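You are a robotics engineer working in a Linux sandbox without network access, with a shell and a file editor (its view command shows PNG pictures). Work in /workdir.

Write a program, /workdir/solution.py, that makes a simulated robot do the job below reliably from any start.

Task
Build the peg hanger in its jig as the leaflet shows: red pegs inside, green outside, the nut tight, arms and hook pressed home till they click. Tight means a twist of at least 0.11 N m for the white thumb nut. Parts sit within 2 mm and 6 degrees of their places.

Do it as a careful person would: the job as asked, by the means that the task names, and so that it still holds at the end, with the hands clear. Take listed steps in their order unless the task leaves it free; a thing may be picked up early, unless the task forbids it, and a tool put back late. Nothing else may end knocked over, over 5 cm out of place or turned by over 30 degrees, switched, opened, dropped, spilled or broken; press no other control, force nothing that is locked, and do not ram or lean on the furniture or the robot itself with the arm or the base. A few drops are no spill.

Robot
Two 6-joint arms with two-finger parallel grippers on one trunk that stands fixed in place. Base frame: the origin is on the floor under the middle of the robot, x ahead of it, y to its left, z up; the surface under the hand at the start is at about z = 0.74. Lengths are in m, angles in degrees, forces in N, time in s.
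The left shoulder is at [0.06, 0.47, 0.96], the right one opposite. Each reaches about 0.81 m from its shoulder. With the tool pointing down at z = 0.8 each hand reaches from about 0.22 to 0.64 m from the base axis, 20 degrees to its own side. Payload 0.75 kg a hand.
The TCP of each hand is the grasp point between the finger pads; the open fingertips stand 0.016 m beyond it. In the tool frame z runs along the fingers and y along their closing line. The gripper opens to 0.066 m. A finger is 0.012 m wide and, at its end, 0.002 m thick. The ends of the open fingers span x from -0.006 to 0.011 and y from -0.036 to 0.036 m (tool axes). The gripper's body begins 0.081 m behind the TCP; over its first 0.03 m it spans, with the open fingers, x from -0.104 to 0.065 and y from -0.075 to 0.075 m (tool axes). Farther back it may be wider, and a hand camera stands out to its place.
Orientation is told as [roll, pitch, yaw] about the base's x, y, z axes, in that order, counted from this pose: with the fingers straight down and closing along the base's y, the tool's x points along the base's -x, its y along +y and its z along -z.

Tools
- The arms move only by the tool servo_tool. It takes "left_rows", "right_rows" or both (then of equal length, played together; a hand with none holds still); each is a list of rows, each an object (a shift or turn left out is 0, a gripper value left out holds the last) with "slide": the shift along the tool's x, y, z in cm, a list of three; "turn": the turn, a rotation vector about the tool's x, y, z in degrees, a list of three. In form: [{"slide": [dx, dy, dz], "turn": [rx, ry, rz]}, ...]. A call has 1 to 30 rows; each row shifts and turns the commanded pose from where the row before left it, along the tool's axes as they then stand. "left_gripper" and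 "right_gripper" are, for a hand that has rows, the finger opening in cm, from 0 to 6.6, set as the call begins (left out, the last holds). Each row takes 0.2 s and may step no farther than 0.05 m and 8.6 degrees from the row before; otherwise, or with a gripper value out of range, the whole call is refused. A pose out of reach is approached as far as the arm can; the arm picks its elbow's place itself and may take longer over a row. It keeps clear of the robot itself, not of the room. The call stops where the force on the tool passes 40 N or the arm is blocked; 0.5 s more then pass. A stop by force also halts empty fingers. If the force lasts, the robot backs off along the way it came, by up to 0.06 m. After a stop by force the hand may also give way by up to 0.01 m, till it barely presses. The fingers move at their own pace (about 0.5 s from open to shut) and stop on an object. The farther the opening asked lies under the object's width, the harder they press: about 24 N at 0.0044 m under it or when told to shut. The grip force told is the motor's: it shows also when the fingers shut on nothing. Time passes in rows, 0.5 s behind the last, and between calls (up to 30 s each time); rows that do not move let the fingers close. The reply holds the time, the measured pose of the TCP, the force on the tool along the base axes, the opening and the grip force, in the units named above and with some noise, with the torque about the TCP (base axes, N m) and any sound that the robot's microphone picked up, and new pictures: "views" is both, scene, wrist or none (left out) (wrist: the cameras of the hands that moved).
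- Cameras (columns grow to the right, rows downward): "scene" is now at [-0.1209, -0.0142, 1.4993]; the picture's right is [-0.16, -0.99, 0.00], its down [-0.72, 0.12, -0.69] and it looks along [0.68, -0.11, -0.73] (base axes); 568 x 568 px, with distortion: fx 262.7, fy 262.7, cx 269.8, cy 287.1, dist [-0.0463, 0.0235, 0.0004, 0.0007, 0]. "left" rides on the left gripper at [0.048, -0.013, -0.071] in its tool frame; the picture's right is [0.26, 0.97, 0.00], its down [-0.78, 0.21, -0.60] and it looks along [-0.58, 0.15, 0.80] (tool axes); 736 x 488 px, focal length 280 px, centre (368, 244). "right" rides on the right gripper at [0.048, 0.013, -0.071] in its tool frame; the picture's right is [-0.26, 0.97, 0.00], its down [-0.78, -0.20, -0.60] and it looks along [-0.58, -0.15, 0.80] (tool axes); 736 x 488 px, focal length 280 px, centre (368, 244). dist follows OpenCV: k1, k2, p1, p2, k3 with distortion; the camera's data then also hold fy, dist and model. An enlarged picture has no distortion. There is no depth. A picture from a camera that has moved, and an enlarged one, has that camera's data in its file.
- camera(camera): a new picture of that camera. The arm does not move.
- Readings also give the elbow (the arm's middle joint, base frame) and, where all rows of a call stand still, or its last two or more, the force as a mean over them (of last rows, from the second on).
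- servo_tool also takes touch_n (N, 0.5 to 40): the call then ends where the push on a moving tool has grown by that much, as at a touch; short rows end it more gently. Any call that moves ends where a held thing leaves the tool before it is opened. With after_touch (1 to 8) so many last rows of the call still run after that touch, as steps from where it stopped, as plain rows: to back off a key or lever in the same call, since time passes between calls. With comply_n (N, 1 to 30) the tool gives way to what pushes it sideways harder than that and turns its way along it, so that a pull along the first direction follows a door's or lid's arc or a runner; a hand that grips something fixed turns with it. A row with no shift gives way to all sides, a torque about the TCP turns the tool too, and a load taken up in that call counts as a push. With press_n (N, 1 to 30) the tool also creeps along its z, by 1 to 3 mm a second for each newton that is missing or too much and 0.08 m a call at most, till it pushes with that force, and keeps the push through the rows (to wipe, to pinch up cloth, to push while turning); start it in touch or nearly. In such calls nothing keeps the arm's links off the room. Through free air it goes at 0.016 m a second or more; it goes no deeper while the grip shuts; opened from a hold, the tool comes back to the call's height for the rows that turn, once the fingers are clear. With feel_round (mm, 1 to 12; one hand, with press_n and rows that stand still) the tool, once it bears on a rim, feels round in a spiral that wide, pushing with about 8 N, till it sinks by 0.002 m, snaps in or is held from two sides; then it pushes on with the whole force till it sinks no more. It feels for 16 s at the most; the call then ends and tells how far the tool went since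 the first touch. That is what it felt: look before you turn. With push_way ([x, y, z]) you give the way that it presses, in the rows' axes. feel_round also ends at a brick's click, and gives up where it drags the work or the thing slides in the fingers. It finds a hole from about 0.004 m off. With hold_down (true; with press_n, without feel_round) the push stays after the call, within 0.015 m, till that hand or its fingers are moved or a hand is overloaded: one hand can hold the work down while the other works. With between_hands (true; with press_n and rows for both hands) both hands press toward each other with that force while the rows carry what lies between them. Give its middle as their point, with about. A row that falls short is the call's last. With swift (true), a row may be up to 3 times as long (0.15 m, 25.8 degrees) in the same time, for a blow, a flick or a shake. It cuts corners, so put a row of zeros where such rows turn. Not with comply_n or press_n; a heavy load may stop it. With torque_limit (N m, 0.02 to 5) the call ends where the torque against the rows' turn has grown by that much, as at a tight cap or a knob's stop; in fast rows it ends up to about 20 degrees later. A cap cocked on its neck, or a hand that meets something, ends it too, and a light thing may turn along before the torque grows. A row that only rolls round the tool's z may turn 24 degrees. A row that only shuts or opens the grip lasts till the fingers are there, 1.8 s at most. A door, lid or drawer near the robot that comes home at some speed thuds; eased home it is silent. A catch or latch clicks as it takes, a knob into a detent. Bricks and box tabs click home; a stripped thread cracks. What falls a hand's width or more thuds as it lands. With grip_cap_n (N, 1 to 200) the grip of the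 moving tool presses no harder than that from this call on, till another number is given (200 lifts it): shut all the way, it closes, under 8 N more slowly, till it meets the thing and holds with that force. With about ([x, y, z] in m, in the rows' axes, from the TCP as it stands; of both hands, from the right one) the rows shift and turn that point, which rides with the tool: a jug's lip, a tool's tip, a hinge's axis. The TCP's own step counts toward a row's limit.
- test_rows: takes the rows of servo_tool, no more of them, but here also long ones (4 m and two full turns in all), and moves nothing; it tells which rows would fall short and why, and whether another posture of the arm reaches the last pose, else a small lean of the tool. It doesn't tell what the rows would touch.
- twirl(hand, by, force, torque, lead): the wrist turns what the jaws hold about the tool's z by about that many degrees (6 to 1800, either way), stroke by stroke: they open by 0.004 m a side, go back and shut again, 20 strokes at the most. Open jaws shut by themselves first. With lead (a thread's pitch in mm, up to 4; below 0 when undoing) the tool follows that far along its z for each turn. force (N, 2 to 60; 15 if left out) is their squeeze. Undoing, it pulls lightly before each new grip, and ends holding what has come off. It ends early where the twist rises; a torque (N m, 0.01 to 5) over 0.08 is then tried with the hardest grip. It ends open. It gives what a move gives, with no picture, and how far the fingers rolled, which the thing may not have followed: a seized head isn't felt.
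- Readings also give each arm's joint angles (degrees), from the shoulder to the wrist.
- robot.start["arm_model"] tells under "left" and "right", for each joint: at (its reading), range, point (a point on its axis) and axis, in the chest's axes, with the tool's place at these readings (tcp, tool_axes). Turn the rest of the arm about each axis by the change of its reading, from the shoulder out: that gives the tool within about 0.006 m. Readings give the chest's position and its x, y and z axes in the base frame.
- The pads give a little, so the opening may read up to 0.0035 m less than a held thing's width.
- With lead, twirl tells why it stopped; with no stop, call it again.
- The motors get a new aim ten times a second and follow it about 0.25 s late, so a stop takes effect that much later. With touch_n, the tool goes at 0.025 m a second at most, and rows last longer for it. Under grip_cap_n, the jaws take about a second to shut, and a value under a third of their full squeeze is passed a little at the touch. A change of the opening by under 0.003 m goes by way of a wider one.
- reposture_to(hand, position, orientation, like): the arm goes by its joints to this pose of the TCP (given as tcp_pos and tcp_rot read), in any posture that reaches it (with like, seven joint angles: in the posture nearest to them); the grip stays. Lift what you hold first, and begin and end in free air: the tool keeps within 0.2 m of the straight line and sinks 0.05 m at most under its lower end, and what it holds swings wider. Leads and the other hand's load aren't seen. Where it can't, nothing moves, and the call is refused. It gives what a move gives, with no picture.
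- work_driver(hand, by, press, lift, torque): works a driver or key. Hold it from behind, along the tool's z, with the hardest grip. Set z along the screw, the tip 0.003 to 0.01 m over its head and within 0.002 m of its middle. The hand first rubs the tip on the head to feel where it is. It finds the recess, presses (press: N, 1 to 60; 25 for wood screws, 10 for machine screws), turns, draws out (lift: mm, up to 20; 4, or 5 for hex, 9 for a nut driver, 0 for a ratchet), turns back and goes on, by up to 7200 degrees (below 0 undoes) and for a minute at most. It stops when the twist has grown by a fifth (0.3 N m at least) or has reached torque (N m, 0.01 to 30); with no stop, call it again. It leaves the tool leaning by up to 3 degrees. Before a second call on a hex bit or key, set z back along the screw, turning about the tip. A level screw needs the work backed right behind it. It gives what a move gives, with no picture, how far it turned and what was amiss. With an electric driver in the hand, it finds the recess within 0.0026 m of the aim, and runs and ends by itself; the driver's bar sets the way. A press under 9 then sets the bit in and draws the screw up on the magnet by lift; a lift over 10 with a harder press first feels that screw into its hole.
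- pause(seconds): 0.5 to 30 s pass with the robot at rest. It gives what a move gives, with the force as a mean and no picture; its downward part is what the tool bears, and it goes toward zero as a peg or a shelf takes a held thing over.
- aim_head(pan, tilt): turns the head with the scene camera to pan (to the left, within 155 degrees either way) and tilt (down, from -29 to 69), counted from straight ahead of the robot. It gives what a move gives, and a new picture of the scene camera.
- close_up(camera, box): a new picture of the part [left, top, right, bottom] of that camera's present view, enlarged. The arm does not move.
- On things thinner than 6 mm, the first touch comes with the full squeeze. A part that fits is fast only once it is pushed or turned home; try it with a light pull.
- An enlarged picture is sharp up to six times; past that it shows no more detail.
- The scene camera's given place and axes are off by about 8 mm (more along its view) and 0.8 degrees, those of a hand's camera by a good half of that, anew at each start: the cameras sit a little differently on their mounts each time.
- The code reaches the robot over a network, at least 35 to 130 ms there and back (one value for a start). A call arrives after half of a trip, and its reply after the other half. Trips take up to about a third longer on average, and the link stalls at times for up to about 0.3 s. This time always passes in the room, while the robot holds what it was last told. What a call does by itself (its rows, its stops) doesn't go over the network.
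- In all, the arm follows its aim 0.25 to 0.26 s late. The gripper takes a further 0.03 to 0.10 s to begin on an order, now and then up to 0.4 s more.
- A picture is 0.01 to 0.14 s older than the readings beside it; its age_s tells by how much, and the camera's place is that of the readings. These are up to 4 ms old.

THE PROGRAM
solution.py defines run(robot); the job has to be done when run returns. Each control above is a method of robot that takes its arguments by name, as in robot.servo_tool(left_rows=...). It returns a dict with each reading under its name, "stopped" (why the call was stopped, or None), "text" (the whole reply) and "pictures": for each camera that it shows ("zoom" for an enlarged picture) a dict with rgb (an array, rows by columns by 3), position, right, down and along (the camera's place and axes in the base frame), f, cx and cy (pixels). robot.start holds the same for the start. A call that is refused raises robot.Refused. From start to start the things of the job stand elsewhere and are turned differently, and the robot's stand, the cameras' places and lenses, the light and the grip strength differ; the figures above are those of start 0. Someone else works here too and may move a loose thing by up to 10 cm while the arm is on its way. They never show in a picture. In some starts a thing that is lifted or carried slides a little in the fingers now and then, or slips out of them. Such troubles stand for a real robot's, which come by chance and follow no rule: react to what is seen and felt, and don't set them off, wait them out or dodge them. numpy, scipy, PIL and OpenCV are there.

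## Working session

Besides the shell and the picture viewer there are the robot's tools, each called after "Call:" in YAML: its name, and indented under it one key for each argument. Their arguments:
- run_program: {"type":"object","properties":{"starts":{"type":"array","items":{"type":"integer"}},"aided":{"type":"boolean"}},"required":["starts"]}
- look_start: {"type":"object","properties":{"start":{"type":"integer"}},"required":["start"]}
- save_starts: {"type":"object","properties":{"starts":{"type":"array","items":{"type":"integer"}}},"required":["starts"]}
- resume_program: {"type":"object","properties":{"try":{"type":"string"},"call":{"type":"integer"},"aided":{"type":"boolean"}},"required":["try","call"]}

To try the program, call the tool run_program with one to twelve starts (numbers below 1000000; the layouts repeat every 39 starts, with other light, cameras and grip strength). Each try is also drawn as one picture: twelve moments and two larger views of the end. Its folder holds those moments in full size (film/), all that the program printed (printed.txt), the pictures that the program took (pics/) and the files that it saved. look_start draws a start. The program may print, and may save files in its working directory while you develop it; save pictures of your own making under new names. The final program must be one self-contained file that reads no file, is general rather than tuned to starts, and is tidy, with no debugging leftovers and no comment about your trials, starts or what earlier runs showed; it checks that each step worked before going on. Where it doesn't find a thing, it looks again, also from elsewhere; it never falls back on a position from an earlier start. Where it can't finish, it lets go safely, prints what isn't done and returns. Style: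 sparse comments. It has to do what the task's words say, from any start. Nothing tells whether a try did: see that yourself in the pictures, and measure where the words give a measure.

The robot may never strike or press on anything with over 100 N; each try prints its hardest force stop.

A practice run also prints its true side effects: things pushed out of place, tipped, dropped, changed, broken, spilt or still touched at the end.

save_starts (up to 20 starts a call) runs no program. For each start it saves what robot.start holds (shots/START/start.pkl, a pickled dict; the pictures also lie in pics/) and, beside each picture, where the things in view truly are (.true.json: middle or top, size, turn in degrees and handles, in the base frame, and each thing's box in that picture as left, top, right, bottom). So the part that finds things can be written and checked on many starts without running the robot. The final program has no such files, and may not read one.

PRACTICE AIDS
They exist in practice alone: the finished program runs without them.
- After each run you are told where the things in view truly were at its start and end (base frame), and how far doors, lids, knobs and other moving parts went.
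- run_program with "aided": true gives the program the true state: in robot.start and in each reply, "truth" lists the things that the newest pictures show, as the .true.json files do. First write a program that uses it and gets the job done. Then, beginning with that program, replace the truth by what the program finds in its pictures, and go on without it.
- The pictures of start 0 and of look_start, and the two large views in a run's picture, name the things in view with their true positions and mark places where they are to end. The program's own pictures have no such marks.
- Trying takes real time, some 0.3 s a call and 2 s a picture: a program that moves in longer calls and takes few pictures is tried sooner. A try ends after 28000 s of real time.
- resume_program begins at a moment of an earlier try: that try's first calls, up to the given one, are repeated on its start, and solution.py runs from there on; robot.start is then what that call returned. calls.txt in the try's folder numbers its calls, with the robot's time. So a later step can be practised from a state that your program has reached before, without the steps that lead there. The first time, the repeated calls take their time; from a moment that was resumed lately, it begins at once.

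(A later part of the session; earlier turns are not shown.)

```bash
cd /workdir/dev; cat p2_vision.py
```

```text
# ---------------------------------------------------------------- pictures

OTHER, PURPLE, WHITE, RED, GREEN, BLACK, WOOD = range(7)


def ramp(value, low, high):
    return np.clip((value - low) / (high - low), 0, 1)


class Picture:
    def __init__(self, data, wood=None):
        rgb = np.asarray(data['rgb'], np.uint8)
        self.f, self.centre = data['f'], np.array([data['cx'], data['cy']], float)
        if data.get('dist') is not None:
            K = np.array([[self.f, 0, data['cx']], [0, data.get('fy', self.f), data['cy']], [0, 0, 1]])
            straight = K.copy()
            straight[1, 1] = self.f
            rgb = cv2.undistort(rgb, K, np.array(data['dist'], float), None, straight)
        self.size = np.array(rgb.shape[1::-1])
        u, _, v = np.linalg.svd(np.array([data['right'], data['down'], data['along']]).T)
        self.told = pose(data['position'], u @ v)
        self.rgb = cv2.GaussianBlur(rgb.astype(np.float32), (0, 0), 0.8)
        self.wood = self.wood_colour() if wood is None else wood
        self.colours = self.classify()
        self.cache = {}

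    def wood_colour(self):
        px = self.rgb[::4, ::4].reshape(-1, 3) + 1
        r, g, b = px.T
        woody = (r > 60) & (r < 250) & (g > 0.55 * r) & (g < 0.9 * r) & (b < 0.85 * g) & (b > 0.25 * r)
        return np.median(px[woody], 0) if woody.sum() > 200 else np.array([180.0, 125.0, 80.0])

    def classify(self):
        """How much each pixel looks like each colour, judged against the wood in the same light."""
        r, g, b = self.rgb.transpose(2, 0, 1) + 4
        wr, wg, wb = self.wood + 4
        blue, red = np.log(b / g * wg / wb), np.log(r / g * wg / wr)
        light = np.log(np.maximum(np.maximum(r / wr, g / wg), 0.6 * b / wb))
        maps = np.zeros(r.shape + (7,), np.float32)
        tint = red + 0.6 * blue
        maps[..., PURPLE] = ramp(tint, 0.05, 0.25) * ramp(blue - red, 0.05, 0.25) * ramp(blue, 0.35, 0.55)
        maps[..., RED] = ramp(tint, 0.3, 0.55) * ramp(red - blue, -0.15, 0.1)
        maps[..., GREEN] = ramp(-tint, 0.22, 0.45)
        maps[..., BLACK] = ramp(-light, 0.6, 1.1) * (1 - maps.max(-1))
        maps[..., WHITE] = (ramp(blue - red, 0.12, 0.4) * ramp(np.log(b / wb), -1.0, 0.0)
                            * ramp(-blue, -0.6, -0.45) * ramp(red, -0.6, -0.45))
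        return maps

    def blurred(self, colour, width):
        if (colour, width) not in self.cache:
            self.cache[colour, width] = cv2.GaussianBlur(self.colours[..., colour], (0, 0), 0.6 * width)
        return self.cache[colour, width]

    def project(self, points):
        return self.centre + self.f * points[..., :2] / np.maximum(points[..., 2:], 1e-3)

    def rays(self, pixels):
        return np.c_[(pixels - self.centre) / self.f, np.ones(len(pixels))]

    def holds(self, pixels, margin=0):
        return ((pixels >= margin) & (pixels < self.size - margin)).all(-1)

    def sees(self, mesh, T):
        middle = carry(T, mesh.middle)
        low, high = -self.centre / self.f, (self.size - self.centre) / self.f
        walls = unit(np.array([[1, 0, -low[0]], [0, 1, -low[1]], [-1, 0, high[0]], [0, -1, high[1]]]))
        return (walls @ middle > -mesh.radius).all()


def cast(rays, scene):
    """Depth, index in the scene and normal of what each ray meets first."""
    depth, hit, normal = np.full(len(rays), 9.0), np.full(len(rays), -1), np.zeros((len(rays), 3))
    for i, (mesh, T, _) in enumerate(scene):
        near = np.nonzero(norm(np.cross(unit(rays), carry(T, mesh.middle))) < mesh.radius)[0]
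        front = mesh.normals @ inv(T)[:3, 3] > mesh.offsets
        if not len(near) or not front.any():
            continue
        a, b, c = carry(T, mesh.points)[mesh.faces[front]].transpose(1, 0, 2)
        d = rays[near]
        inside = (d @ np.cross(a, b).T <= 0) & (d @ np.cross(b, c).T <= 0) & (d @ np.cross(c, a).T <= 0)
        ray, face = np.nonzero(inside)
        n = (mesh.normals[front] @ T[:3, :3].T)[face]
        z = (n * a[face]).sum(1) / np.minimum((n * d[ray]).sum(1), -1e-9)
        order = np.argsort(-z)
        order = order[(z[order] > 0) & (z[order] < depth[near[ray[order]]])]
        k = near[ray[order]]
        depth[k], hit[k], normal[k] = z[order], i, n[order]
    return depth, hit, normal


class Edges:
    """Points on the edges that a scene of (mesh, pose in the camera, colour) should show."""

    def __init__(self, pic, scene, wanted, spacing=6.0):
        rows = []
        for i in wanted:
            mesh, T, _ = scene[i]
            front = (mesh.normals @ inv(T)[:3, 3] > mesh.offsets)[mesh.beside]
            ends = carry(T, mesh.points)[mesh.edges]
            ids = np.nonzero(((front[:, 0] != front[:, 1]) | (mesh.sharp & front[:, 0]))
                             & (ends[:, :, 2].min(1) > 0.008))[0]
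            px = pic.project(ends[ids])
            length = np.minimum(norm(px[:, 1] - px[:, 0]), 900) + 1e-6
            marks = np.arange(spacing / 2, length.sum(), spacing)
            k = np.searchsorted(np.cumsum(length), marks)
            t = 1 - (np.cumsum(length)[k] - marks) / length[k]
            a, b = ends[ids[k]].transpose(1, 0, 2)
            rows.append(np.c_[np.full(len(k), i), ids[k], t, a + t[:, None] * (b - a), unit(px[k, 1] - px[k, 0])])
        rows = np.vstack(rows) if rows else np.zeros((0, 8))
        rows = rows[pic.holds(pic.project(rows[:, 3:6]), 4)]
        px, across = pic.project(rows[:, 3:6]), rows[:, [7, 6]] * [1, -1]
        depth, hit, normal = cast(pic.rays(np.vstack([px, px - 1.5 * across, px + 1.5 * across])), scene)
        depth, hit, normal = depth.reshape(3, -1), hit.reshape(3, -1), normal.reshape(3, -1, 3)
        colours = np.array([c for _, _, c in scene] + [OTHER])[hit[1:]]
        z, own = rows[:, 5], rows[:, 0].astype(int)
        shown = (depth[0] > z - 0.0006) & (hit[1:] == own).any(0)
        shown &= ((hit[1:] == own) | (depth[1:] > z - 0.002)).all(0)
        shown &= ((colours[0] != colours[1]) | ((normal[1] * normal[2]).sum(1) < np.cos(28 * DEG))
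                  | (abs(depth[1] - depth[2]) > 0.005))
        self.item, self.edge, self.along = own[shown], rows[shown, 1].astype(int), rows[shown, 2]
        self.points, self.pixels, self.across = rows[shown, 3:6], px[shown], across[shown]
        self.colours = colours[:, shown]
        self.outline = self.colours[0] != self.colours[1]
        self.shaded = (self.colours == WHITE) & (normal[1:, shown] @ pic.told[2, :3] < 0.5)
        self.grazed = self.shaded & (abs((normal[1:, shown] * unit(self.points)).sum(-1)) < 0.47)
        self.telling = self.outline | (self.shaded[0] != self.shaded[1])

    def search(self, pic, reach):
        """Scores how well each place within `reach` pixels across an edge looks like that edge."""
        n = len(self.item)
        self.steps = np.arange(-reach - 1, reach + 2)
        line = self.pixels[:, None] - 0.5 + np.arange(-reach - 4, reach + 5)[:, None] * self.across[:, None]
        side = self.across[:, None, ::-1] * [1.5, -1.5]
        maps = [(line + k * side).astype(np.float32) for k in (0, -1, 1)]
        rgb = sum(cv2.remap(pic.rgb, m, None, cv2.INTER_LINEAR, borderMode=cv2.BORDER_REPLICATE) for m in maps) / 3
        at = np.clip(np.rint(line).astype(int), 0, pic.size - 1)
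        first, second = (pic.colours[at[..., 1], at[..., 0], c[:, None]] for c in self.colours)
        contrast = norm(rgb[:, 4:-2] - rgb[:, 2:-4]) / (norm(rgb[:, 3:-3]) + 60)
        tinted = ~np.isin(self.colours, (OTHER, WOOD))
        rise = (tinted[0, :, None] * (first[:, :-6] - first[:, 6:])
                + tinted[1, :, None] * (second[:, 6:] - second[:, :-6]))
        inside = np.maximum(tinted[0, :, None] * first[:, :-6], tinted[1, :, None] * second[:, 6:])
        match = np.where(self.outline[:, None], 0.12 + np.maximum(ramp(rise, 0.0, 0.6), 0.35 * inside),
                         0.5 * np.minimum(first[:, :-6], first[:, 6:]))
        match[~tinted.any(0)] = 0.5
        lit = np.where(self.shaded[0, :, None], second[:, 6:], first[:, :-6])
        crease = self.telling & ~self.outline
        match[crease] = 0.12 + 0.7 * lit[crease]
        dim = self.shaded.any(0) & ~crease
        match[dim] = 0.4 + 0.15 * match[dim]
        mid, before, after = contrast[:, 1:-1], contrast[:, :-2], contrast[:, 2:]
        peak = (mid >= before) & (mid > after)
        self.offsets = self.steps[1:-1] + peak * 0.5 * (before - after) / np.minimum(before - 2 * mid + after, -1e-9)
        self.scores = peak * match[:, 1:-1] * ramp(mid, 0.012, 0.07)
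        return n

    def match(self, expected, width):
        """The best-looking edge near each expected offset, and its weight."""
        weights = self.scores / (1 + ((self.offsets - expected[:, None]) / width[:, None]) ** 2)
        k = weights.argmax(1)[:, None]
        return np.take_along_axis(self.offsets, k, 1)[:, 0], np.take_along_axis(self.scores, k, 1)[:, 0]

    def slopes(self, pic):
        """Pixels moved across the edge for each metre that its point moves along the camera's axes."""
        p, n = self.points, self.across
        return pic.f / p[:, 2:] * np.c_[n, -(n * p[:, :2]).sum(1) / p[:, 2]]


def paint(pic, scene, shrink):
    """A small picture of which item of the scene covers each pixel."""
    labels = np.full(tuple(pic.size[::-1] // shrink), -1, np.int16)
    for i in np.argsort([-norm(carry(T, mesh.middle)) for mesh, T, _ in scene]):
        mesh, T, _ = scene[i]
        corners = carry(T, mesh.points)[mesh.faces[mesh.normals @ inv(T)[:3, 3] > mesh.offsets]]
        corners = corners[corners[:, :, 2].min(1) > 0.004]
        for face in np.rint((pic.project(corners) / shrink - 0.5) * 8).astype(np.int32):
            cv2.fillConvexPoly(labels, face, int(i), shift=3)
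    return labels


def likeness(pic, edges, shift, inset):
    """How well the edges, put at each set of pixels in `shift`, part the colours that they should."""
    total = 0
    for side, sign in enumerate((-1, 1)):
        for colour in set(edges.colours[side, edges.telling]) - {OTHER, WOOD}:
            for way, chosen in ((1, (edges.outline | edges.grazed[1 - side]) & ~edges.grazed[side]), (-1, edges.outline)):
                k = chosen & (edges.colours[side] == colour)
                if k.any():
                    at = (shift[:, k] + way * sign * inset * edges.across[k] - 0.5).astype(np.float32)
                    total = total + way * cv2.remap(pic.blurred(colour, inset), at, None, cv2.INTER_LINEAR,
                                                    borderMode=cv2.BORDER_REPLICATE).sum(1)
    return total / max(1, edges.outline.sum())


def rough_fit(pic, edges, origin, cov, insets, count=1500):
    """The likeliest step of a thing about its origin, by annealed random search."""
    random = np.random.default_rng(0)
    values, vectors = np.linalg.eigh(cov)
    root = vectors * np.sqrt(np.maximum(values, 0))
    draws = 1.4 * random.normal(size=(count, 6))
    for n, inset in enumerate(insets):
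        steps = draws @ root.T
        turns = Rotation.from_rotvec(steps[:, 3:]).as_matrix()
        points = (edges.points - origin) @ turns.transpose(0, 2, 1) + (origin + steps[:, :3])[:, None]
        order = np.argsort(0.006 * (draws ** 2).sum(1) - likeness(pic, edges, pic.project(points), inset))
        best, kept = steps[order[0]], draws[order[:20]]
        draws = np.vstack([kept, np.repeat(kept, 30, 0) + 0.7 * 0.6 ** n * random.normal(size=(600, 6))])
    return best
```

```bash
cd /workdir/dev; cat p4_belief.py p5_hand.py
```

```text
# ---------------------------------------------------------------- what is known

class Belief:
    """One Gaussian over the errors of all frames: joints, cameras and things."""

    def __init__(self):
        self.frames, self.cov = [], np.zeros((0, 0))

    def add(self, frame, cov):
        self.frames.append(frame)
        self.cov = block_diag(self.cov, cov)
        return slice(len(self.cov) - 6, len(self.cov))

    def sway(self, frame):
        G = np.zeros((6, len(self.cov)))
        while frame is not None:
            G[:, frame.slot] = frame.basis()
            frame = frame.parent
        return G

    def relative(self, frame, viewer):
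        """The frame as the viewer has it, and how each error would nudge that pose."""
        back = inv(viewer.world)
        axes = block_diag(back[:3, :3], back[:3, :3])
        return back @ frame.world, axes @ lever(-frame.world[:3, 3]) @ (self.sway(frame) - self.sway(viewer))

    def correct(self, step):
        for frame in self.frames:
            frame.correct(step[frame.slot])

    def learn(self, G, information, pull, noise):
        cross = self.cov @ G.T
        gain = cross @ np.linalg.inv(np.eye(len(G)) + information @ (G @ cross + noise))
        self.correct(gain @ pull)
        self.cov -= gain @ information @ cross.T
        self.cov = (self.cov + self.cov.T) / 2


class Frame:
    def __init__(self, belief, parent, local, cov):
        self.belief, self.parent, self.local = belief, parent, local
        self.slot = belief.add(self, cov)

    @property
    def world(self):
        return self.local if self.parent is None else self.parent.world @ self.local

    @property
    def place(self):
        return self.world[:3, 3]

    def basis(self):
        R = np.eye(3) if self.parent is None else self.parent.world[:3, :3]
        return lever(self.place) @ block_diag(R, R)

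    def correct(self, step):
        self.local = nudge(self.local, step)

    def doubt(self, cov, keep=1.0):
        self.belief.cov[self.slot] *= keep
        self.belief.cov[:, self.slot] *= keep
        self.belief.cov[self.slot, self.slot] += cov

    def put(self, parent, local, cov):
        self.parent, self.local = parent, local
        self.doubt(cov, 0.0)


class Body(Frame):
    def __init__(self, name, mesh, colour, parent, local, cov):
        super().__init__(parent.belief, parent, local, cov)
        self.name, self.mesh, self.colour, self.fast = name, mesh, colour, False

    @property
    def middle(self):
        return carry(self.world, self.mesh.middle)

    @property
    def points(self):
        return carry(self.world, self.mesh.skin)

    @property
    def base(self):
        """The lowest of the things that it rides on, short of the table."""
        return self.parent.base if isinstance(self.parent.parent, Body) else self


class Joints(Frame):
    """An arm, whose errors are the offsets of its joint readings."""

    def __init__(self, belief, model, chest):
        used = [i for i, axis in enumerate(model['axis']) if any(axis)]
        self.pivots, axes = np.array(model['point'])[used] + chest, unit(np.array(model['axis'])[used])
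        u, _, v = np.linalg.svd(np.array(model['tool_axes']).T)
        self.end = pose(np.array(model['tcp']) + chest, u @ v)
        forearm = self.pivots[4] - self.pivots[3]
        signs = np.sign([axes[0] @ Z, 1, 1, axes[3] @ forearm, 1, axes[5] @ self.end[:3, 2]])
        self.axes, self.at = signs[:, None] * axes, signs * np.array(model['at'])[used] * DEG
        self.limits = np.sort(signs[:, None] * np.array(model['range'])[used] * DEG)
        self.shoulder, self.wrist = self.pivots[1], carry(inv(self.end), self.pivots[4])
        self.links = norm(np.diff(self.pivots[[1, 2, 4]], axis=0))
        self.zero = np.zeros(6)
        self.zero = self.at - self.guess(self.end)[0]
        self.q, self.offsets = self.at.copy(), np.zeros(6)
        super().__init__(belief, None, self.end, np.diag(np.array([1, 0.5, 0.7, 2, 2, 2]) * DEG) ** 2)

    def forward(self, q):
        """The tool's pose, and its step for each joint's turn."""
        T, axes, pivots = np.eye(4), np.zeros((6, 3)), np.zeros((6, 3))
        for i, (axis, pivot) in enumerate(zip(self.axes, self.pivots)):
            axes[i], pivots[i] = T[:3, :3] @ axis, carry(T, pivot)
            R = rot(axis * (q[i] - self.at[i]))
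            T = T @ pose(pivot - R @ pivot, R)
        T = T @ self.end
        return T, np.vstack([np.cross(axes, T[:3, 3] - pivots).T, axes.T])

    def guess(self, T):
        """Near joint angles for one tool pose or many, and the reach that is left."""
        def angle(a, b, axis):
            return np.arctan2((np.cross(a, b) * axis).sum(-1), (a * b).sum(-1))

        out = T[..., :3, 3] + T[..., :3, :3] @ self.wrist - self.shoulder
        length, (upper, lower) = norm(out), self.links
        left = unit(np.cross(Z, out))
        rise = np.arcsin(out[..., 2] / length)
        first = np.arccos(np.clip((length ** 2 + upper ** 2 - lower ** 2) / (2 * length * upper), -1, 1))
        second = np.arccos(np.clip((length ** 2 + lower ** 2 - upper ** 2) / (2 * length * lower), -1, 1))
        forearm = np.cross(left, Z) * np.cos(rise - second)[..., None] + Z * np.sin(rise - second)[..., None]
        y, z = T[..., :3, 1], T[..., :3, 2]
        hinge = unit(np.cross(forearm, z))
        q = [angle(Y, left, Z), -rise - first, first + second,
             angle(left, hinge, forearm), angle(forearm, z, hinge), angle(hinge, y, z)]
        return np.stack(q, -1) + self.zero, upper + lower - length

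    def within_reach(self, T, spare):
        out = carry(T, self.wrist) - self.shoulder
        room = np.sqrt((self.links.sum() - spare) ** 2 - out[2] ** 2) - norm(out[:2])
        return pose(unit(out * [1, 1, 0]) * min(room, 0)) @ T

    def inverse(self, T):
        q = self.guess(T)[0]
        for _ in range(5):
            now, J = self.forward(q)
            q = q + np.linalg.solve(J.T @ J + 1e-6 * np.eye(6), J.T @ gap(T, now))
        return q

    def basis(self):
        return lever(self.place) @ self.jacobian

    def correct(self, step):
        self.offsets = self.offsets + step
        self.local, self.jacobian = self.forward(self.q + self.offsets)


class Sighting:
    """The edges of a body, or of all that rides on it, fitted to a picture. `slack` is a frame and more doubt for it."""

    def __init__(self, pic, camera, body, bodies, riders=(), slack=None):
        self.pic, self.fit = pic, None
        self.frame, self.slack = slack or (body, spread(0, 0))
        belief, back = body.belief, inv(camera.world)
        self.group = [(b, inv(body.world) @ b.world) for b in riders or [body] if pic.sees(b.mesh, back @ b.world)]
        if not self.group:
            return
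        self.T, self.G = belief.relative(body, camera)
        sight = carry(self.T, body.mesh.middle)
        self.noise = spread(0.12, 0.12) + block_diag(np.outer(sight, sight) * 0.003 ** 2, np.zeros((3, 3)))
        self.noise += spread(1, 0.6) * bool(riders)
        errors = belief.cov.copy()
        errors[self.frame.slot, self.frame.slot] += self.slack
        cov = self.G @ errors @ self.G.T + self.noise
        self.share = errors @ self.G.T @ np.linalg.inv(cov)
        self.others = [(b, *belief.relative(b, camera)) for b in bodies
                       if b not in (riders or [body]) and pic.sees(b.mesh, back @ b.world)]
        self.spacing = np.clip(pic.f * self.group[0][0].mesh.radius / norm(sight) / 14, 2.5, 7) * len(self.group) ** 0.5
        self.fit = self.solve(cov, 0.5 * MM if riders else body.mesh.rough)

    def outline(self, step):
        scene = [(b.mesh, nudge(self.T, step) @ local, b.colour) for b, local in self.group]
        scene += [(b.mesh, nudge(T, G @ self.share @ step), b.colour) for b, T, G in self.others]
        edges = Edges(self.pic, scene, range(len(self.group)), self.spacing)
        slopes, own = edges.slopes(self.pic), np.array([b.colour for b, _ in self.group])[edges.item]
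        swell = np.where(edges.colours[0] == own, 1, -1) * edges.outline
        return edges, np.c_[slopes, np.cross(edges.points - self.T[:3, 3] - step[:3], slopes), swell]

    def solve(self, cov, rough):
        """Gives the share of the outline that fits; None if it is out of sight."""
        x, prior = np.zeros(7), np.linalg.inv(block_diag(cov, 0.4 ** 2))
        edges, J = self.outline(x[:6])
        if edges.outline.sum() < 15:
            return None
        vague = np.sqrt(np.mean((J[:, :6] @ cov * J[:, :6]).sum(1)))
        if vague > 2:
            insets = [w for w in (12, 8, 6, 4) if w < vague] + [3, 2.5, 2]
            x[:6] = rough_fit(self.pic, edges, self.T[:3, 3], cov, insets)
        for reach in (7, 4):
            if x.any():
                edges, J = self.outline(x[:6])
            if edges.outline.sum() < 15:
                return None
            edges.search(self.pic, reach)
            sigma = np.hypot(0.45, rough * self.pic.f / edges.points[:, 2])
            start = np.r_[x[:6], 0]
            for width in np.geomspace(reach, 1.5, 4):
                expected = J @ (x - start)
                offsets, scores = edges.match(expected, width * np.maximum(sigma, 1))
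                weights = scores / (1 + ((offsets - expected) / (width * np.maximum(sigma, 1))) ** 2) ** 2
                weights *= min(1, 50 / (weights.sum() + 1e-9)) / sigma ** 2
                information, pull = J.T * weights @ J, J.T * weights @ (offsets + J @ start)
                x = np.linalg.solve(information + prior, pull)
        swell = information[:6, 6] / (information[6, 6] + prior[6, 6])
        self.information = information[:6, :6] - np.outer(swell, information[6, :6])
        self.pull, self.step = pull[:6] - swell * pull[6], x[:6]
        self.shift = np.median(abs(J[:, :6] @ self.step) * edges.points[:, 2]) * 1.5 / self.pic.f
        fit = np.mean(((abs(offsets - J @ (x - start)) < 2.5 * sigma) & (scores > 0.25))[edges.telling])
        return fit if x @ prior @ x < 45 else min(fit, 0.49)


def seen(fit):
    return fit is not None and fit >= 0.5


def track(pic, camera, body, bodies, riders=(), slacks=()):
    """Learns from a sighting. Where it fits poorly, a clearly better one with more slack takes its place."""
    best = Sighting(pic, camera, body, bodies, riders)
    for slack in slacks:
        if best.fit is None or best.fit > 0.8:
            break
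        other = Sighting(pic, camera, body, bodies, riders, slack)
        if other.fit and other.fit > max(best.fit + 0.12, 0.64 + min(10 * other.shift, 0.14)):
            best = other
    if seen(best.fit):
        best.frame.doubt(best.slack)
        body.belief.learn(best.G, best.information, best.pull, best.noise)
    return best.fit


# ---------------------------------------------------------------- the hands

OPEN = 66
SAG = np.array([0, 0.05, 0.02, 0.1, 0.0, 0])
LAG = np.array([0.3, 0.7, 0.45, 0.1, 0.15, 0.45]) * DEG
STIFFNESS = np.array([90, 235, 225, 50, 95, 50])
STILL = {'slide': [0, 0, 0], 'turn': [0, 0, 0]}


class Trouble(Exception):
    """The job cannot go on."""


class Mishap(Exception):
    """A step went wrong and can be tried again."""


def tool_turn(roll, pitch, yaw):
    return Rotation.from_euler('xyz', [roll, pitch, yaw], degrees=True).as_matrix() @ np.diag([-1.0, 1.0, -1.0])


def rows_between(A, B, pace):
    turn, shift = rotvec(A[:3, :3].T @ B[:3, :3]), B[:3, 3] - A[:3, 3]
    n = int(max(norm(shift) / pace, norm(turn) / (8 * DEG))) + 1
    return [{'slide': (shift @ A[:3, :3] @ rot(turn * i / n) * 100 / n).tolist(), 'turn': (turn / n / DEG).tolist()}
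            for i in range(n)]


@lru_cache(maxsize=99)
def gripper_points(width):
    """Points on the gripper, and the room that each should have."""
    points = np.vstack([fingers(width).skin, PALM.dotted(0.014)])
    return points, np.minimum(0.001 + 0.09 * (0.016 - points[:, 2]), 0.01)


class Hand:
    """Moves the true tool, allowing for the offsets, sag and friction of its joints."""

    def __init__(self, name, start, belief, call):
        self.name, self.call = name, call
        self.joints = Joints(belief, start['arm_model'][name], start['chest position'])
        self.tool = Body('fingers', None, BLACK, self.joints, np.eye(4), spread(1, 0.3))
        self.palm = Body('palm', PALM, BLACK, self.tool, np.eye(4), spread(0, 0))
        self.read(start)
        self.mount = inv(self.reading) @ Picture(start['pictures'][name]).told
        self.camera = Frame(belief, self.tool, self.mount, spread(7, 0.5))
        self.aim = self.joints.q + self.sag(self.joints.q)
        self.held = None

    def read(self, reply):
        self.width = reply[self.name + '_width'] / MM
        self.force = np.array(reply.get(self.name + '_mean force', reply[self.name + '_ft_force']))
        self.tool.mesh = fingers(round(self.width, 1))
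        self.sense(pose(reply[self.name + '_tcp_pos'], tool_turn(*reply[self.name + '_tcp_rot'])))

    def sense(self, reading):
        self.reading, q = reading, self.joints.inverse(reading)
        keep = np.exp(-0.003 - norm((q - self.joints.q) * [4, 4, 3, 2, 2, 1]))
        self.tool.correct((keep - 1) * gap(self.tool.local, np.eye(4)))
        self.tool.doubt((1 - keep ** 2) * spread(0.8, 0.25), keep)
        self.joints.q = q
        self.joints.correct(0)

    @property
    def emptied(self):
        return self.width < 0.4 * self.held.pinch.width

    def sag(self, q):
        T, J = self.joints.forward(q)
        return SAG * (J[2] + np.cross(J[3:].T, -0.1 * T[:3, 2])[:, 2])

    def angles(self, T):
        """The readings at which the tool is truly at T."""
        return self.joints.inverse(self.joints.within_reach(T @ inv(self.tool.local), 0.002)) - self.joints.offsets

    def strain(self, T):
        """How awkward tool poses are for the arm; infinite beyond its limits."""
        q, spare = self.joints.guess(T)
        read = q - self.joints.offsets
        margin = np.minimum(read - self.joints.limits[:, 0], self.joints.limits[:, 1] - read) / DEG
        short = np.stack([(0.034 - spare) / 0.009, (7 - margin[..., 1]) / 1.6, (28 - margin[..., 5]) / 7,
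                          (abs(q[..., 3]) / DEG - 40) / 12, (30 - q[..., 4] / DEG) / 5], -1)
        lean = np.arccos(np.clip(-T[..., 2, 2], -1, 1)) / (25 * DEG)
        return np.where(short.max(-1) < 3.2, (np.maximum(short, 0) ** 2).sum(-1) + lean ** 2, np.inf)

    def toil(self, T, height):
        return np.maximum(self.strain(T), self.strain(raised(T, height)))

    def send(self, aims, grip=None, pace=0.04, rest=0, **options):
        rows, T = [], self.joints.forward(self.aim)[0]
        for aim in aims:
            self.aim = np.clip(aim, self.joints.limits[:, 0] + 0.01, self.joints.limits[:, 1] - 0.01)
            self.aim[2] = max(self.aim[2], self.joints.zero[2] + 7 * DEG)
            T, last = self.joints.forward(self.aim)[0], T
            rows += rows_between(last, T, pace)
        rows += [STILL] * rest
        if grip is not None:
            options[self.name + '_gripper'] = float(np.clip(grip, 0, OPEN)) / 10
        for i in range(0, len(rows), 30):
            reply = self.call('servo_tool', **{self.name + '_rows': rows[i:i + 30]}, **options)
            if reply['stopped'] or 'out of reach' in reply['text']:
                self.aim = self.joints.q + self.sag(self.joints.q)
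            if self.held and self.emptied:
                raise Mishap(f'the {self.held.name} slipped out')
            if reply['stopped']:
                break
        return reply

    def move(self, *poses, free=True, **options):
        """Along straight lines through the poses. In free air the outcome also shows where the aim stands."""
        start = self.joints.q
        path = [self.angles(T) for T in poses]
        ways = np.tanh(np.diff([start, *path], axis=0) / (0.5 * DEG))
        reply = self.send([q + self.sag(q) + LAG * way for q, way in zip([start, *path], [ways[0], *ways])], **options)
        if free and abs(self.joints.q - path[-1]).max() > 8 * DEG:
            raise Mishap(f'the {self.name} arm did not follow')
        if free:
            rest = self.joints.q + self.sag(self.joints.q)
            lag = self.aim - rest
            lag += 0.6 * ways[-1] ** 4 * (LAG * ways[-1] - lag)
            self.aim = rest + np.clip(lag, -2 * LAG - 0.3 * DEG, 2 * LAG + 0.3 * DEG)
        return reply

    def miss(self, goal, point):
        """The step to the goal, about a point that rides with the tool."""
        return gap(goal @ pose(point), self.tool.world @ pose(point))

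    def trim(self, step, point):
        """A small step, made mostly by the joints that stick least."""
        J = lever(-carry(self.tool.world, point)) @ self.joints.basis()
        weights = 1 / np.r_[[0.4 * MM] * 3, [1.0 * DEG] * 3] ** 2
        shy = 1 / (np.array([0.2, 0.2, 1.5, 4, 4, 4]) * DEG) ** 2
        turn = np.linalg.solve(J.T * weights @ J + np.diag(shy), J.T * weights @ step)
        return self.send([self.aim + turn * [1.3, 1.3, 1.1, 0.9, 0.8, 1.2]])

    def settle(self, goal, point=np.zeros(3), across=1.0, up=1.5, turn=2.0, tries=7):
        for _ in range(tries):
            step = self.miss(goal, point)
            if norm(step[:2]) < across * MM and abs(step[2]) < up * MM and norm(step[3:]) < turn * DEG:
                return True
            if norm(step[:3]) > 6 * MM or norm(step[3:]) > 3 * DEG:
                self.move(goal)
            else:
                self.trim(step, point)
        return False

    def push(self, *poses, force, pace=0.004, rest=2, **options):
        """Aims so far beyond the poses that the soft joints press the fingertips down with that force."""
        aims = []
        for q in map(self.angles, poses):
            T, J = self.joints.forward(q + self.joints.offsets)
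            torques = -force * (lever(-0.012 * T[:3, 2]) @ J)[2]
            aims.append(q + self.sag(q) + torques / STIFFNESS + LAG * np.tanh(torques / 1.5))
        return self.send(aims, pace=pace, rest=rest, **options)

    def grip(self, width, rest=2, **options):
        return self.send([], grip=width, rest=rest, **options)
```

```bash
cd /workdir/dev; cat p6_bench.py
```

```text
# ---------------------------------------------------------------- the bench

TURNS = np.array([flat((0, 0, 0), yaw) for yaw in np.arange(24) * 15 * DEG])
LEVELS = np.array([0, 9, 16.5, 75, 100]) * MM
LYING = spread(4, [5, 5, 8])
LEANS = np.arange(-48, 49, 4) * DEG


class Part(Body):
    def __init__(self, name, kind, colour, holder, place, yaw=0):
        super().__init__(name, kind.mesh, colour, holder, flat(np.array(place) * MM, yaw * DEG),
                         spread([0.7, 0.7, 0.2], [0.4, 0.4, 1.5]))
        self.kind, self.pinch, self.rise = kind, kind.pinch, 0.066 if kind is PEGS else 0.025
        self.origin = holder, self.local, self.rise

    @property
    def upright(self):
        return self.world[2, 2] > 0.7

    @property
    def rest(self):
        return max(self.kind.rests, key=lambda rest: rest[2, :3] @ self.world[2, :3])


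def grasps(mesh, pinch, W):
    """Tool poses, in the frame of a part that lies at W, which pinch it from above."""
    if pinch.lines:
        lines = [s * axis for axis in pinch.lines @ W[:3, :3].T for s in (1, -1) if abs(axis[2]) < 0.45]
    elif abs(W[2, 2]) > 0.7:
        lines = TURNS[:, :3, 1] @ W[:3, :3].T
    else:
        lines = [s * unit(np.cross(W[:3, 2], Z)) for s in (1, -1)]
    centre = carry(W, pinch.centre)
    depth = min(pinch.depth, centre[2] - carry(W, mesh.points)[:, 2].min() - 1.5 * MM)
    y, lean = np.repeat(np.reshape(lines, (-1, 3)), len(LEANS), 0), np.tile(LEANS, len(lines))[:, None]
    down = unit(y * y[:, 2:] - Z)
    z = down * np.cos(lean) + np.cross(y, down) * np.sin(lean)
    x, beyond = np.cross(y, z), (depth - 5 * MM * abs(np.sin(lean))) / np.cos(lean)
    poses = np.tile(np.eye(4), (len(y), 1, 1))
    poses[:, :3] = np.stack([x, y, z, centre - 3 * MM * x - (16 * MM - beyond) * z], -1)
    return inv(W) @ poses


def backed(T, distance):
    """Tool poses drawn back along the fingers."""
    return T @ pose(-Z * distance)


Carry = namedtuple('Carry', 'cost hand hold pinch goal', defaults=(np.inf, None, None, None, None))
Pass = namedtuple('Pass', 'cost hand hold pinch goal take')


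def cheapest(options, none=Carry()):
    return min([none, *options], key=lambda option: option[0])


class Bench:
    """The robot and the things before it: looking, keeping clear, and choosing grips."""

    def __init__(self, robot):
        self.robot, self.belief, self.sounds = robot, Belief(), ''
        self.hands = [Hand(name, robot.start, self.belief, self.call) for name in ('left', 'right')]
        self.room = Frame(self.belief, None, np.eye(4), spread(0, 0))
        self.head = Frame(self.belief, None, Picture(robot.start['pictures']['scene']).told, spread(10, 0.8))
        self.lenses, self.wood = dict(robot.start['pictures']), {}
        self.table = Body('table', GROUND, WOOD, self.room, flat(Z * 0.74), spread([0, 0, 2], 0))
        self.things = [self.table]

    def call(self, name, **arguments):
        try:
            reply = getattr(self.robot, name)(**arguments)
        except self.robot.Refused as refusal:
            raise Mishap(f'the robot refused a call ({refusal})') from None
        if 'left_tcp_pos' in reply:
            for hand in self.hands:
                hand.read(reply)
        self.sounds += str(reply.get('heard') or '')
        return reply

    def other(self, hand):
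        return self.hands[hand is self.hands[0]]

    def eye(self, hand):
        return hand.camera if hand else self.head

    def snap(self, hand, points=None, margin=0.0):
        """A picture from that hand, or from the head; enlarged round the points if there are any."""
        name = hand.name if hand else 'scene'
        if points is None:
            data = self.call('camera', camera=name)['pictures'][name]
        else:
            lens = self.lenses[name]
            size = np.array(lens['rgb'].shape[1::-1])
            points = carry(inv(self.eye(hand).world), points)
            depth = np.maximum(points[:, 2:], 0.03)
            pixels, extra = lens['f'] * points[:, :2] / depth + [lens['cx'], lens['cy']], lens['f'] * margin / depth
            low, high = np.maximum((pixels - extra).min(0), 0), np.minimum((pixels + extra).max(0), size)
            half = size / 2 * np.clip(((high - low) / size).max(), 1 / 6, 0.9)
            middle = np.clip((low + high) / 2, half, size - half)
            area = [int(v) for v in (*(middle - half), *(middle + half))]
            data = self.call('close_up', camera=name, box=area)['pictures']['zoom']
        pic = Picture(data, self.wood.get(name))
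        self.wood[name] = pic.wood
        if hand:
            hand.sense(pic.told @ inv(hand.mount))
        return pic

    def visible(self, hand):
        return self.things + [h.tool for h in self.hands] + [h.palm for h in self.hands if h is not hand]

    def slacks(self, body):
        """The ways in which a thing may have shifted unseen."""
        if any(hand.held is body for hand in self.hands):
            about = lever(body.local[:3, :3] @ body.pinch.centre)
            roll = block_diag(np.zeros((3, 3)), np.outer(body.local[:3, 2], body.local[:3, 2]))
            roll *= (not body.pinch.lines) * (4 * DEG) ** 2
            return [(body, about @ (spread([s, s / 2, s], [s, 3 * s, s]) + s * s * roll) @ about.T) for s in (2, 6)]
        return [(body.base, spread([4, 4, 0], [0, 0, 3])), (body.parent if body.fast else body, spread(2, 4))]

    def look(self, hand, bodies, points=None, holder=None):
        """Updates the bodies from one picture; tells how well each fitted."""
        camera, doubt = self.eye(hand), 0
        for body in bodies:
            G = self.belief.relative(body, camera)[1]
            doubt = max(doubt, np.sqrt(np.trace((G @ self.belief.cov @ G.T)[:2, :2])))
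        pic = self.snap(hand, np.vstack([b.points for b in bodies]) if points is None else points, 0.01 + 2 * doubt)
        if holder:
            track(pic, camera, holder, self.visible(hand), bodies, self.slacks(holder)[:1])
        return [track(pic, camera, body, self.visible(hand), slacks=self.slacks(body)) for body in bodies]

    def room_for(self, points, solids):
        """The least distance from each point to the (mesh, pose) pairs, up to 3 cm."""
        least = np.full(len(points), 0.03)
        for mesh, W in solids:
            local = carry(inv(W), points)
            near = ((local > mesh.points.min(0) - 0.03) & (local < mesh.points.max(0) + 0.03)).all(1)
            if near.any():
                least[near] = np.minimum(least[near], mesh.distance(local[near]))
        return least

    def obstacles(self, *but):
        return [(b.mesh, b.world) for b in self.things if b not in but]

    def crowding(self, T, width, solids, way=Z):
        """A cost for how near the gripper comes to things on its way to T, from above or from the given way."""
        points, wanted = gripper_points(min(round(width), OPEN))
        points = carry(T, points)
        room = self.room_for(np.vstack([points + way * back for back in (0, 0.012, 0.03)]), solids)
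        return np.inf if room.min() < 0 else 24 * max(0, (1 - room / (1.5 * np.tile(wanted, 3))).max()) ** 2

    def best_carry(self, part, start, lift, goals, drop, pinch=None, careful=True):
        """The cheapest way to take the part from start to one of the goals."""
        pinch = pinch or part.kind.pinch
        holds = grasps(part.mesh, pinch, start)
        picks, places = start @ holds, goals[:, None] @ holds
        costs = np.array([hand.toil(picks, lift) + hand.toil(places, drop) for hand in self.hands])
        if pinch is ARMS.pinch:
            costs += 8 * (holds[:, 0, 0] > 0)
        others, known, best = self.obstacles(part), {}, Carry()

        def crowding(T, W, spare):
            key = (spare, *np.rint(T[:3].ravel() * 500))
            if key not in known:
                known[key] = self.crowding(T, pinch.width + spare, others + [(part.mesh, W)])
            return known[key]

        for k in np.argsort(costs, None)[:3000]:
            h, g, i = np.unravel_index(k, costs.shape)
            cost = costs[h, g, i]
            if cost >= best.cost or len(known) > 250:
                break
            if careful:
                cost += crowding(picks[i], start, 14)
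            if careful and cost < best.cost:
                cost += crowding(places[g, i], goals[g], 8)
            if cost < best.cost:
                best = Carry(cost, self.hands[h], holds[i], pinch, goals[g])
        return best

    def free_spots(self, part, rest, middle=0.0):
        """Poses with room round them on the table between the arms; those that look alike come together."""
        others = self.obstacles(part, self.table)
        for x in (0.3, 0.33, 0.36, 0.39):
            for y in middle + np.arange(-2, 3) * 0.03:
                spots = flat((x, y, self.table.place[2])) @ TURNS[::2] @ rest
                for group in [spots] if part.kind in (DISCS, NUTS) and abs(rest[2, 2]) > 0.9 else spots[:, None]:
                    if self.room_for(carry(group[0], part.mesh.skin), others).min() > 0.025:
                        yield group

    def best_relay(self, part, onward, middle=0.0):
        """A carry to a free place on the table, from where onward(pose, careful) tells the further cost."""
        groups, best = list(self.free_spots(part, part.rest, middle)), Carry()
        for pinch in dict.fromkeys((part.kind.pinch, *part.kind.spares)):
            options = []
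            for group in groups:
                cost = self.best_carry(part, part.world, part.rise, group, 0.025, pinch, False).cost
                if cost < np.inf:
                    options.append((cost + onward(group[0], False), group))
            for cost, group in sorted(options, key=lambda option: option[0])[:12]:
                if cost < best.cost:
                    way = self.best_carry(part, part.world, part.rise, group, 0.025, pinch)
                    if way.cost < best.cost:
                        best = cheapest([way._replace(cost=way.cost + onward(way.goal, True))], best)
            if best.cost < 60:
                break
        return best

    def best_goal(self, hand, goals, drop):
        """The cheapest of the goals for the part as it sits in the fingers."""
        part, best = hand.held, Carry()
        places = goals @ inv(part.local)
        costs = hand.toil(places, drop)
        for k in np.argsort(costs)[:100]:
            if costs[k] < best.cost:
                cost = costs[k] + self.crowding(places[k], part.pinch.width + 8, self.obstacles(part))
                best = cheapest([Carry(cost, goal=goals[k])], best)
        return best

    def passes(self, part, goals, drop):
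        """Ways for one hand to hold up a fallen part so that the other gets the grip which fits it."""
        kind, others, found = part.kind, self.obstacles(part), []
        taker = self.nearest(goals[0, :3, 3])
        giver, random = self.other(taker), np.random.default_rng(3)
        takes = grasps(part.mesh, kind.pinch, goals[0])
        costs = taker.toil(goals[:, None] @ takes, drop)
        usable = random.permutation(np.nonzero(costs.min(0) < 20)[0])[:70]
        takes, places = takes[usable], goals[costs.argmin(0)[usable]]
        fitting = costs.min(0)[usable] + [self.crowding(W @ T, kind.pinch.width + 8, others)
                                          for W, T in zip(places, takes)]
        meetings = np.tile(np.eye(4), (6000, 1, 1))
        meetings[:, :3, :3] = Rotation.from_quat(random.normal(size=(6000, 4))).as_matrix()
        meetings[:, :3, 3] = random.uniform((0.28, -0.1, 0.12), (0.46, 0.1, 0.3), (6000, 3)) + self.table.place * Z
        taking = fitting + np.maximum(*[taker.strain(meetings[:, None] @ backed(takes, d)) for d in (0, 0.06)])
        meetings, taking = meetings[taking.min(1, initial=np.inf) < np.inf], taking[taking.min(1, initial=np.inf) < np.inf]
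        for pinch in kind.spares if len(meetings) else ():
            for hold in random.permutation(grasps(part.mesh, pinch, part.rest))[:70]:
                giving = np.maximum(*[giver.strain(meetings @ backed(hold, d)) for d in (0, 0.06)])
                costs = taking + (giving + 20 * (meetings[:, 2, 3] - self.table.place[2]))[:, None]
                costs[:, takes[:, :3, 2] @ hold[:3, 2] > 0.5] = np.inf
                best = Carry()
                for k in np.argsort(costs.min(0))[:25]:
                    cost, meeting = costs[:, k].min(), meetings[costs[:, k].argmin()]
                    grips = (meeting @ hold, pinch.width), (meeting @ takes[k], kind.pinch.width)
                    for (T, width), (U, across) in (grips, grips[::-1]):
                        if cost < best.cost:
                            partner = [(fingers(min(round(across) + 12, OPEN)), U), (PALM, U), (part.mesh, meeting)]
                            cost += self.crowding(T, width + 14, others + partner, -T[:3, 2])
                    best = cheapest([Pass(cost, giver, hold, pinch, meeting, takes[k])], best)
                found += [best] * int(best.cost < np.inf)
        return found

    def best_pass(self, part, start, passes, careful=True):
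        """The cheapest of the passes, with the grip on the part as it lies at start."""
        best, solids = Carry(), self.obstacles(part) + [(part.mesh, start)]
        picks = start @ np.array([way.hold for way in passes])
        costs = passes[0].hand.toil(picks, 0.025) + [way.cost for way in passes]
        for k in np.argsort(costs):
            if costs[k] < best.cost:
                cost = costs[k] + (self.crowding(picks[k], passes[k].pinch.width + 14, solids) if careful else 0)
                best = cheapest([passes[k]._replace(cost=cost)], best)
        return best

    def travel(self, hand, goal, grip=None):
        """Through free air, no higher than needed."""
        points = gripper_points(round(max(hand.width, grip or 0)))[0][::2]
        if hand.held:
            points = np.vstack([points, carry(hand.held.local, hand.held.mesh.skin)])
        partner = self.other(hand)
        solids = self.obstacles(hand.held) + [(b.mesh, b.world) for b in (partner.tool, partner.palm)]
        start, goal = hand.tool.world, hand.joints.within_reach(goal, 0.004)
        a, b = hand.joints.inverse(start), hand.joints.inverse(goal)
        n = int(norm((b - a) * [0.6, 0.4, 0.3, 0.2, 0.2, 0.14]) / 0.035) + 1
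        way = [hand.joints.forward(a + (b - a) * t)[0] for t in np.linspace(0, 1, 2 * n + 1)]
        best = -np.inf, None
        for level in min(start[2, 3], goal[2, 3]) + np.arange(0, 0.26, 0.02):
            path = [hand.joints.within_reach(raised(T, max(0, level - T[2, 3])), 0.004) for T in way]
            room = self.room_for(np.vstack([carry(T, points) for T in path[1:-1]]), solids).min()
            best = max(best, (room, path), key=lambda option: option[0])
            if room > 0.02:
                break
        path = [start, *best[1][::2], goal]
        hand.move(*[T for T, last in zip(path[1:], path) if norm(gap(T, last)) > 1e-3] or [goal], grip=grip, rest=2)

    def park(self, hand):
        goal = pose(hand.joints.shoulder * [1, 1.06, 1] + [0.28, 0, 0.05], tool_turn(0, 0, 0))
        if norm(gap(goal, hand.tool.world)) > 0.08:
            self.travel(hand, goal)

    def make_way(self, hand, point):
        partner = self.other(hand)
        if norm((partner.tool.place - point)[:2]) < 0.27:
            self.park(partner)

    def view(self, hand, point, distance=0.33, lean=0, swing=0):
        """Goes where the hand's camera sees the point between its fingers, looking away from its shoulder."""
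        eye = hand.camera.local[:3, 3]
        sight = unit(-eye)
        yaw = heading(point - hand.joints.shoulder) - heading(tool_turn(0, -lean, 0) @ sight)
        R = tool_turn(0, -lean, yaw / DEG + swing)
        self.travel(hand, pose(point - R @ (eye + distance * sight), R), None if hand.held else OPEN)

    def nearest(self, point):
        return min(self.hands, key=lambda hand: norm(hand.joints.shoulder - point) + bool(hand.held))

    def calibrate(self, hand):
        """Finds where the camera sits by the hand's own fingers."""
        fits = []
        for width in (OPEN, 40, 24):
            hand.grip(width, 3)
            if width == OPEN:
                fits.append(track(self.snap(hand), hand.camera, hand.tool, []))
            tips = np.array([(0.003, side * width / 2 * MM, 0.008) for side in (1, -1)])
            fits.append(track(self.snap(hand, carry(hand.tool.world, tips), 0.025), hand.camera, hand.tool, []))
        hand.grip(OPEN)
        return sum((fit or 0) > 0.5 for fit in fits) >= 2

    def tiles(self):
        centres = [(0.5, y) for y in (-0.45, -0.15, 0.15, 0.45)]
        return [(c, self.snap(None, np.array([(*c, self.table.place[2] + 0.04)]), 0.3)) for c in centres]

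    def strays(self, pic, camera, colour, width):
        """A map of the patches of that colour and width which no known thing accounts for."""
        back = inv(camera.world)
        known = paint(pic, [(b.mesh, back @ b.world, 0) for b in self.things if b.colour == colour], 1) >= 0
        free = 1 - cv2.dilate(known.astype(np.float32), np.ones((7, 7)))
        return (pic.blurred(colour, width) - 0.7 * pic.blurred(colour, 5 * width)) * free

    def sweep(self, pic, camera, dots, tries):
        """From tries (x, y, z, yaw), the score and pose that put most of the (map, points) pairs on their patches."""
        random, back = np.random.default_rng(1), inv(camera.world)
        for n in range(5):
            turns = Rotation.from_rotvec(tries[:, 3:] * Z).as_matrix().transpose(0, 2, 1)
            score = 0
            for patches, points in dots:
                pixels = pic.project(carry(back, points @ turns + tries[:, None, :3])).astype(np.float32)
                score = score + cv2.remap(patches, pixels, None, cv2.INTER_LINEAR).mean(1)
            kept = tries[np.argsort(-score)[:40]]
            tries = np.repeat(kept, 30, 0) + 0.6 ** n * random.normal(size=(1200, 4)) * [0.008, 0.008, 0, 0.1]
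        return score.max(), flat(kept[0, :3], kept[0, 3])

    def locate(self, holder, parts, tiles):
        """The likeliest poses on the table for a holder with its parts."""
        random, found = np.random.default_rng(1), []
        for centre, pic in tiles:
            maps = {colour: self.strays(pic, self.head, colour, 6) for colour in {p.colour for p in parts}}
            dots = [(maps[p.colour], carry(inv(holder.world), random.permutation(p.points)[:14])) for p in parts]
            tries = np.r_[centre, holder.place[2], 0] + random.uniform(-1, 1, (30000, 4)) * [0.2, 0.16, 0, np.pi]
            found.append(self.sweep(pic, self.head, dots, tries))
        return [T for _, T in sorted(found, key=lambda option: -option[0])]

    def spot(self, part, pic, hand):
        """Searches a picture for a part lying about, in any of its rests and on anything. Gives the best (fit, pose)."""
        camera, random, found = self.eye(hand), np.random.default_rng(2), []
        eye, top, others = camera.place, self.table.place[2], self.obstacles(part)
        scale = pic.f * -camera.world[2, 2] / (eye[2] - top)
        patches = self.strays(pic, camera, part.colour, max(2, round(0.005 * scale)))
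        peaks = cv2.GaussianBlur(patches, (0, 0), 0.006 * scale)
        for _ in range(8):
            row, column = np.unravel_index(peaks.argmax(), peaks.shape)
            if peaks[row, column] < 0.05:
                break
            cv2.circle(peaks, (int(column), int(row)), int(scale * max(part.mesh.radius, 0.03)), 0, -1)
            ray = camera.world[:3, :3] @ pic.rays(np.array([[column, row]]))[0]
            for level in top + LEVELS:
                point = eye + ray * (level + 0.008 - eye[2]) / min(ray[2], -0.05)
                if not 0.1 < point[0] < 0.8 or self.room_for(point[None], others)[0] > 0.015 + 0.015 * (level > top + 0.05):
                    continue
                for rest in part.kind.rests:
                    points = carry(rest, random.permutation(part.mesh.skin)[:40])
                    yaws = random.uniform(-np.pi, np.pi, (1500, 1))
                    places = point - Rotation.from_rotvec(yaws * Z).apply(random.choice(points, 1500))
                    score, T = self.sweep(pic, camera, [(patches, points)], np.c_[places[:, :2], np.full(1500, level), yaws])
                    room = self.room_for(carry(T @ rest, part.mesh.skin), others).min()
                    found.append((score - 20 * abs(room), T @ rest))
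        best = 0, None
        for _, T in sorted(found, key=lambda option: -option[0])[:16]:
            part.put(self.table, inv(self.table.world) @ T, LYING)
            sighting = Sighting(pic, camera, part, self.visible(hand))
            fit = (sighting.fit or 0) - 0.06 * (T[2, 2] < -0.8)
            if fit > best[0]:
                best = fit, camera.world @ nudge(sighting.T, sighting.step)
        return best
```

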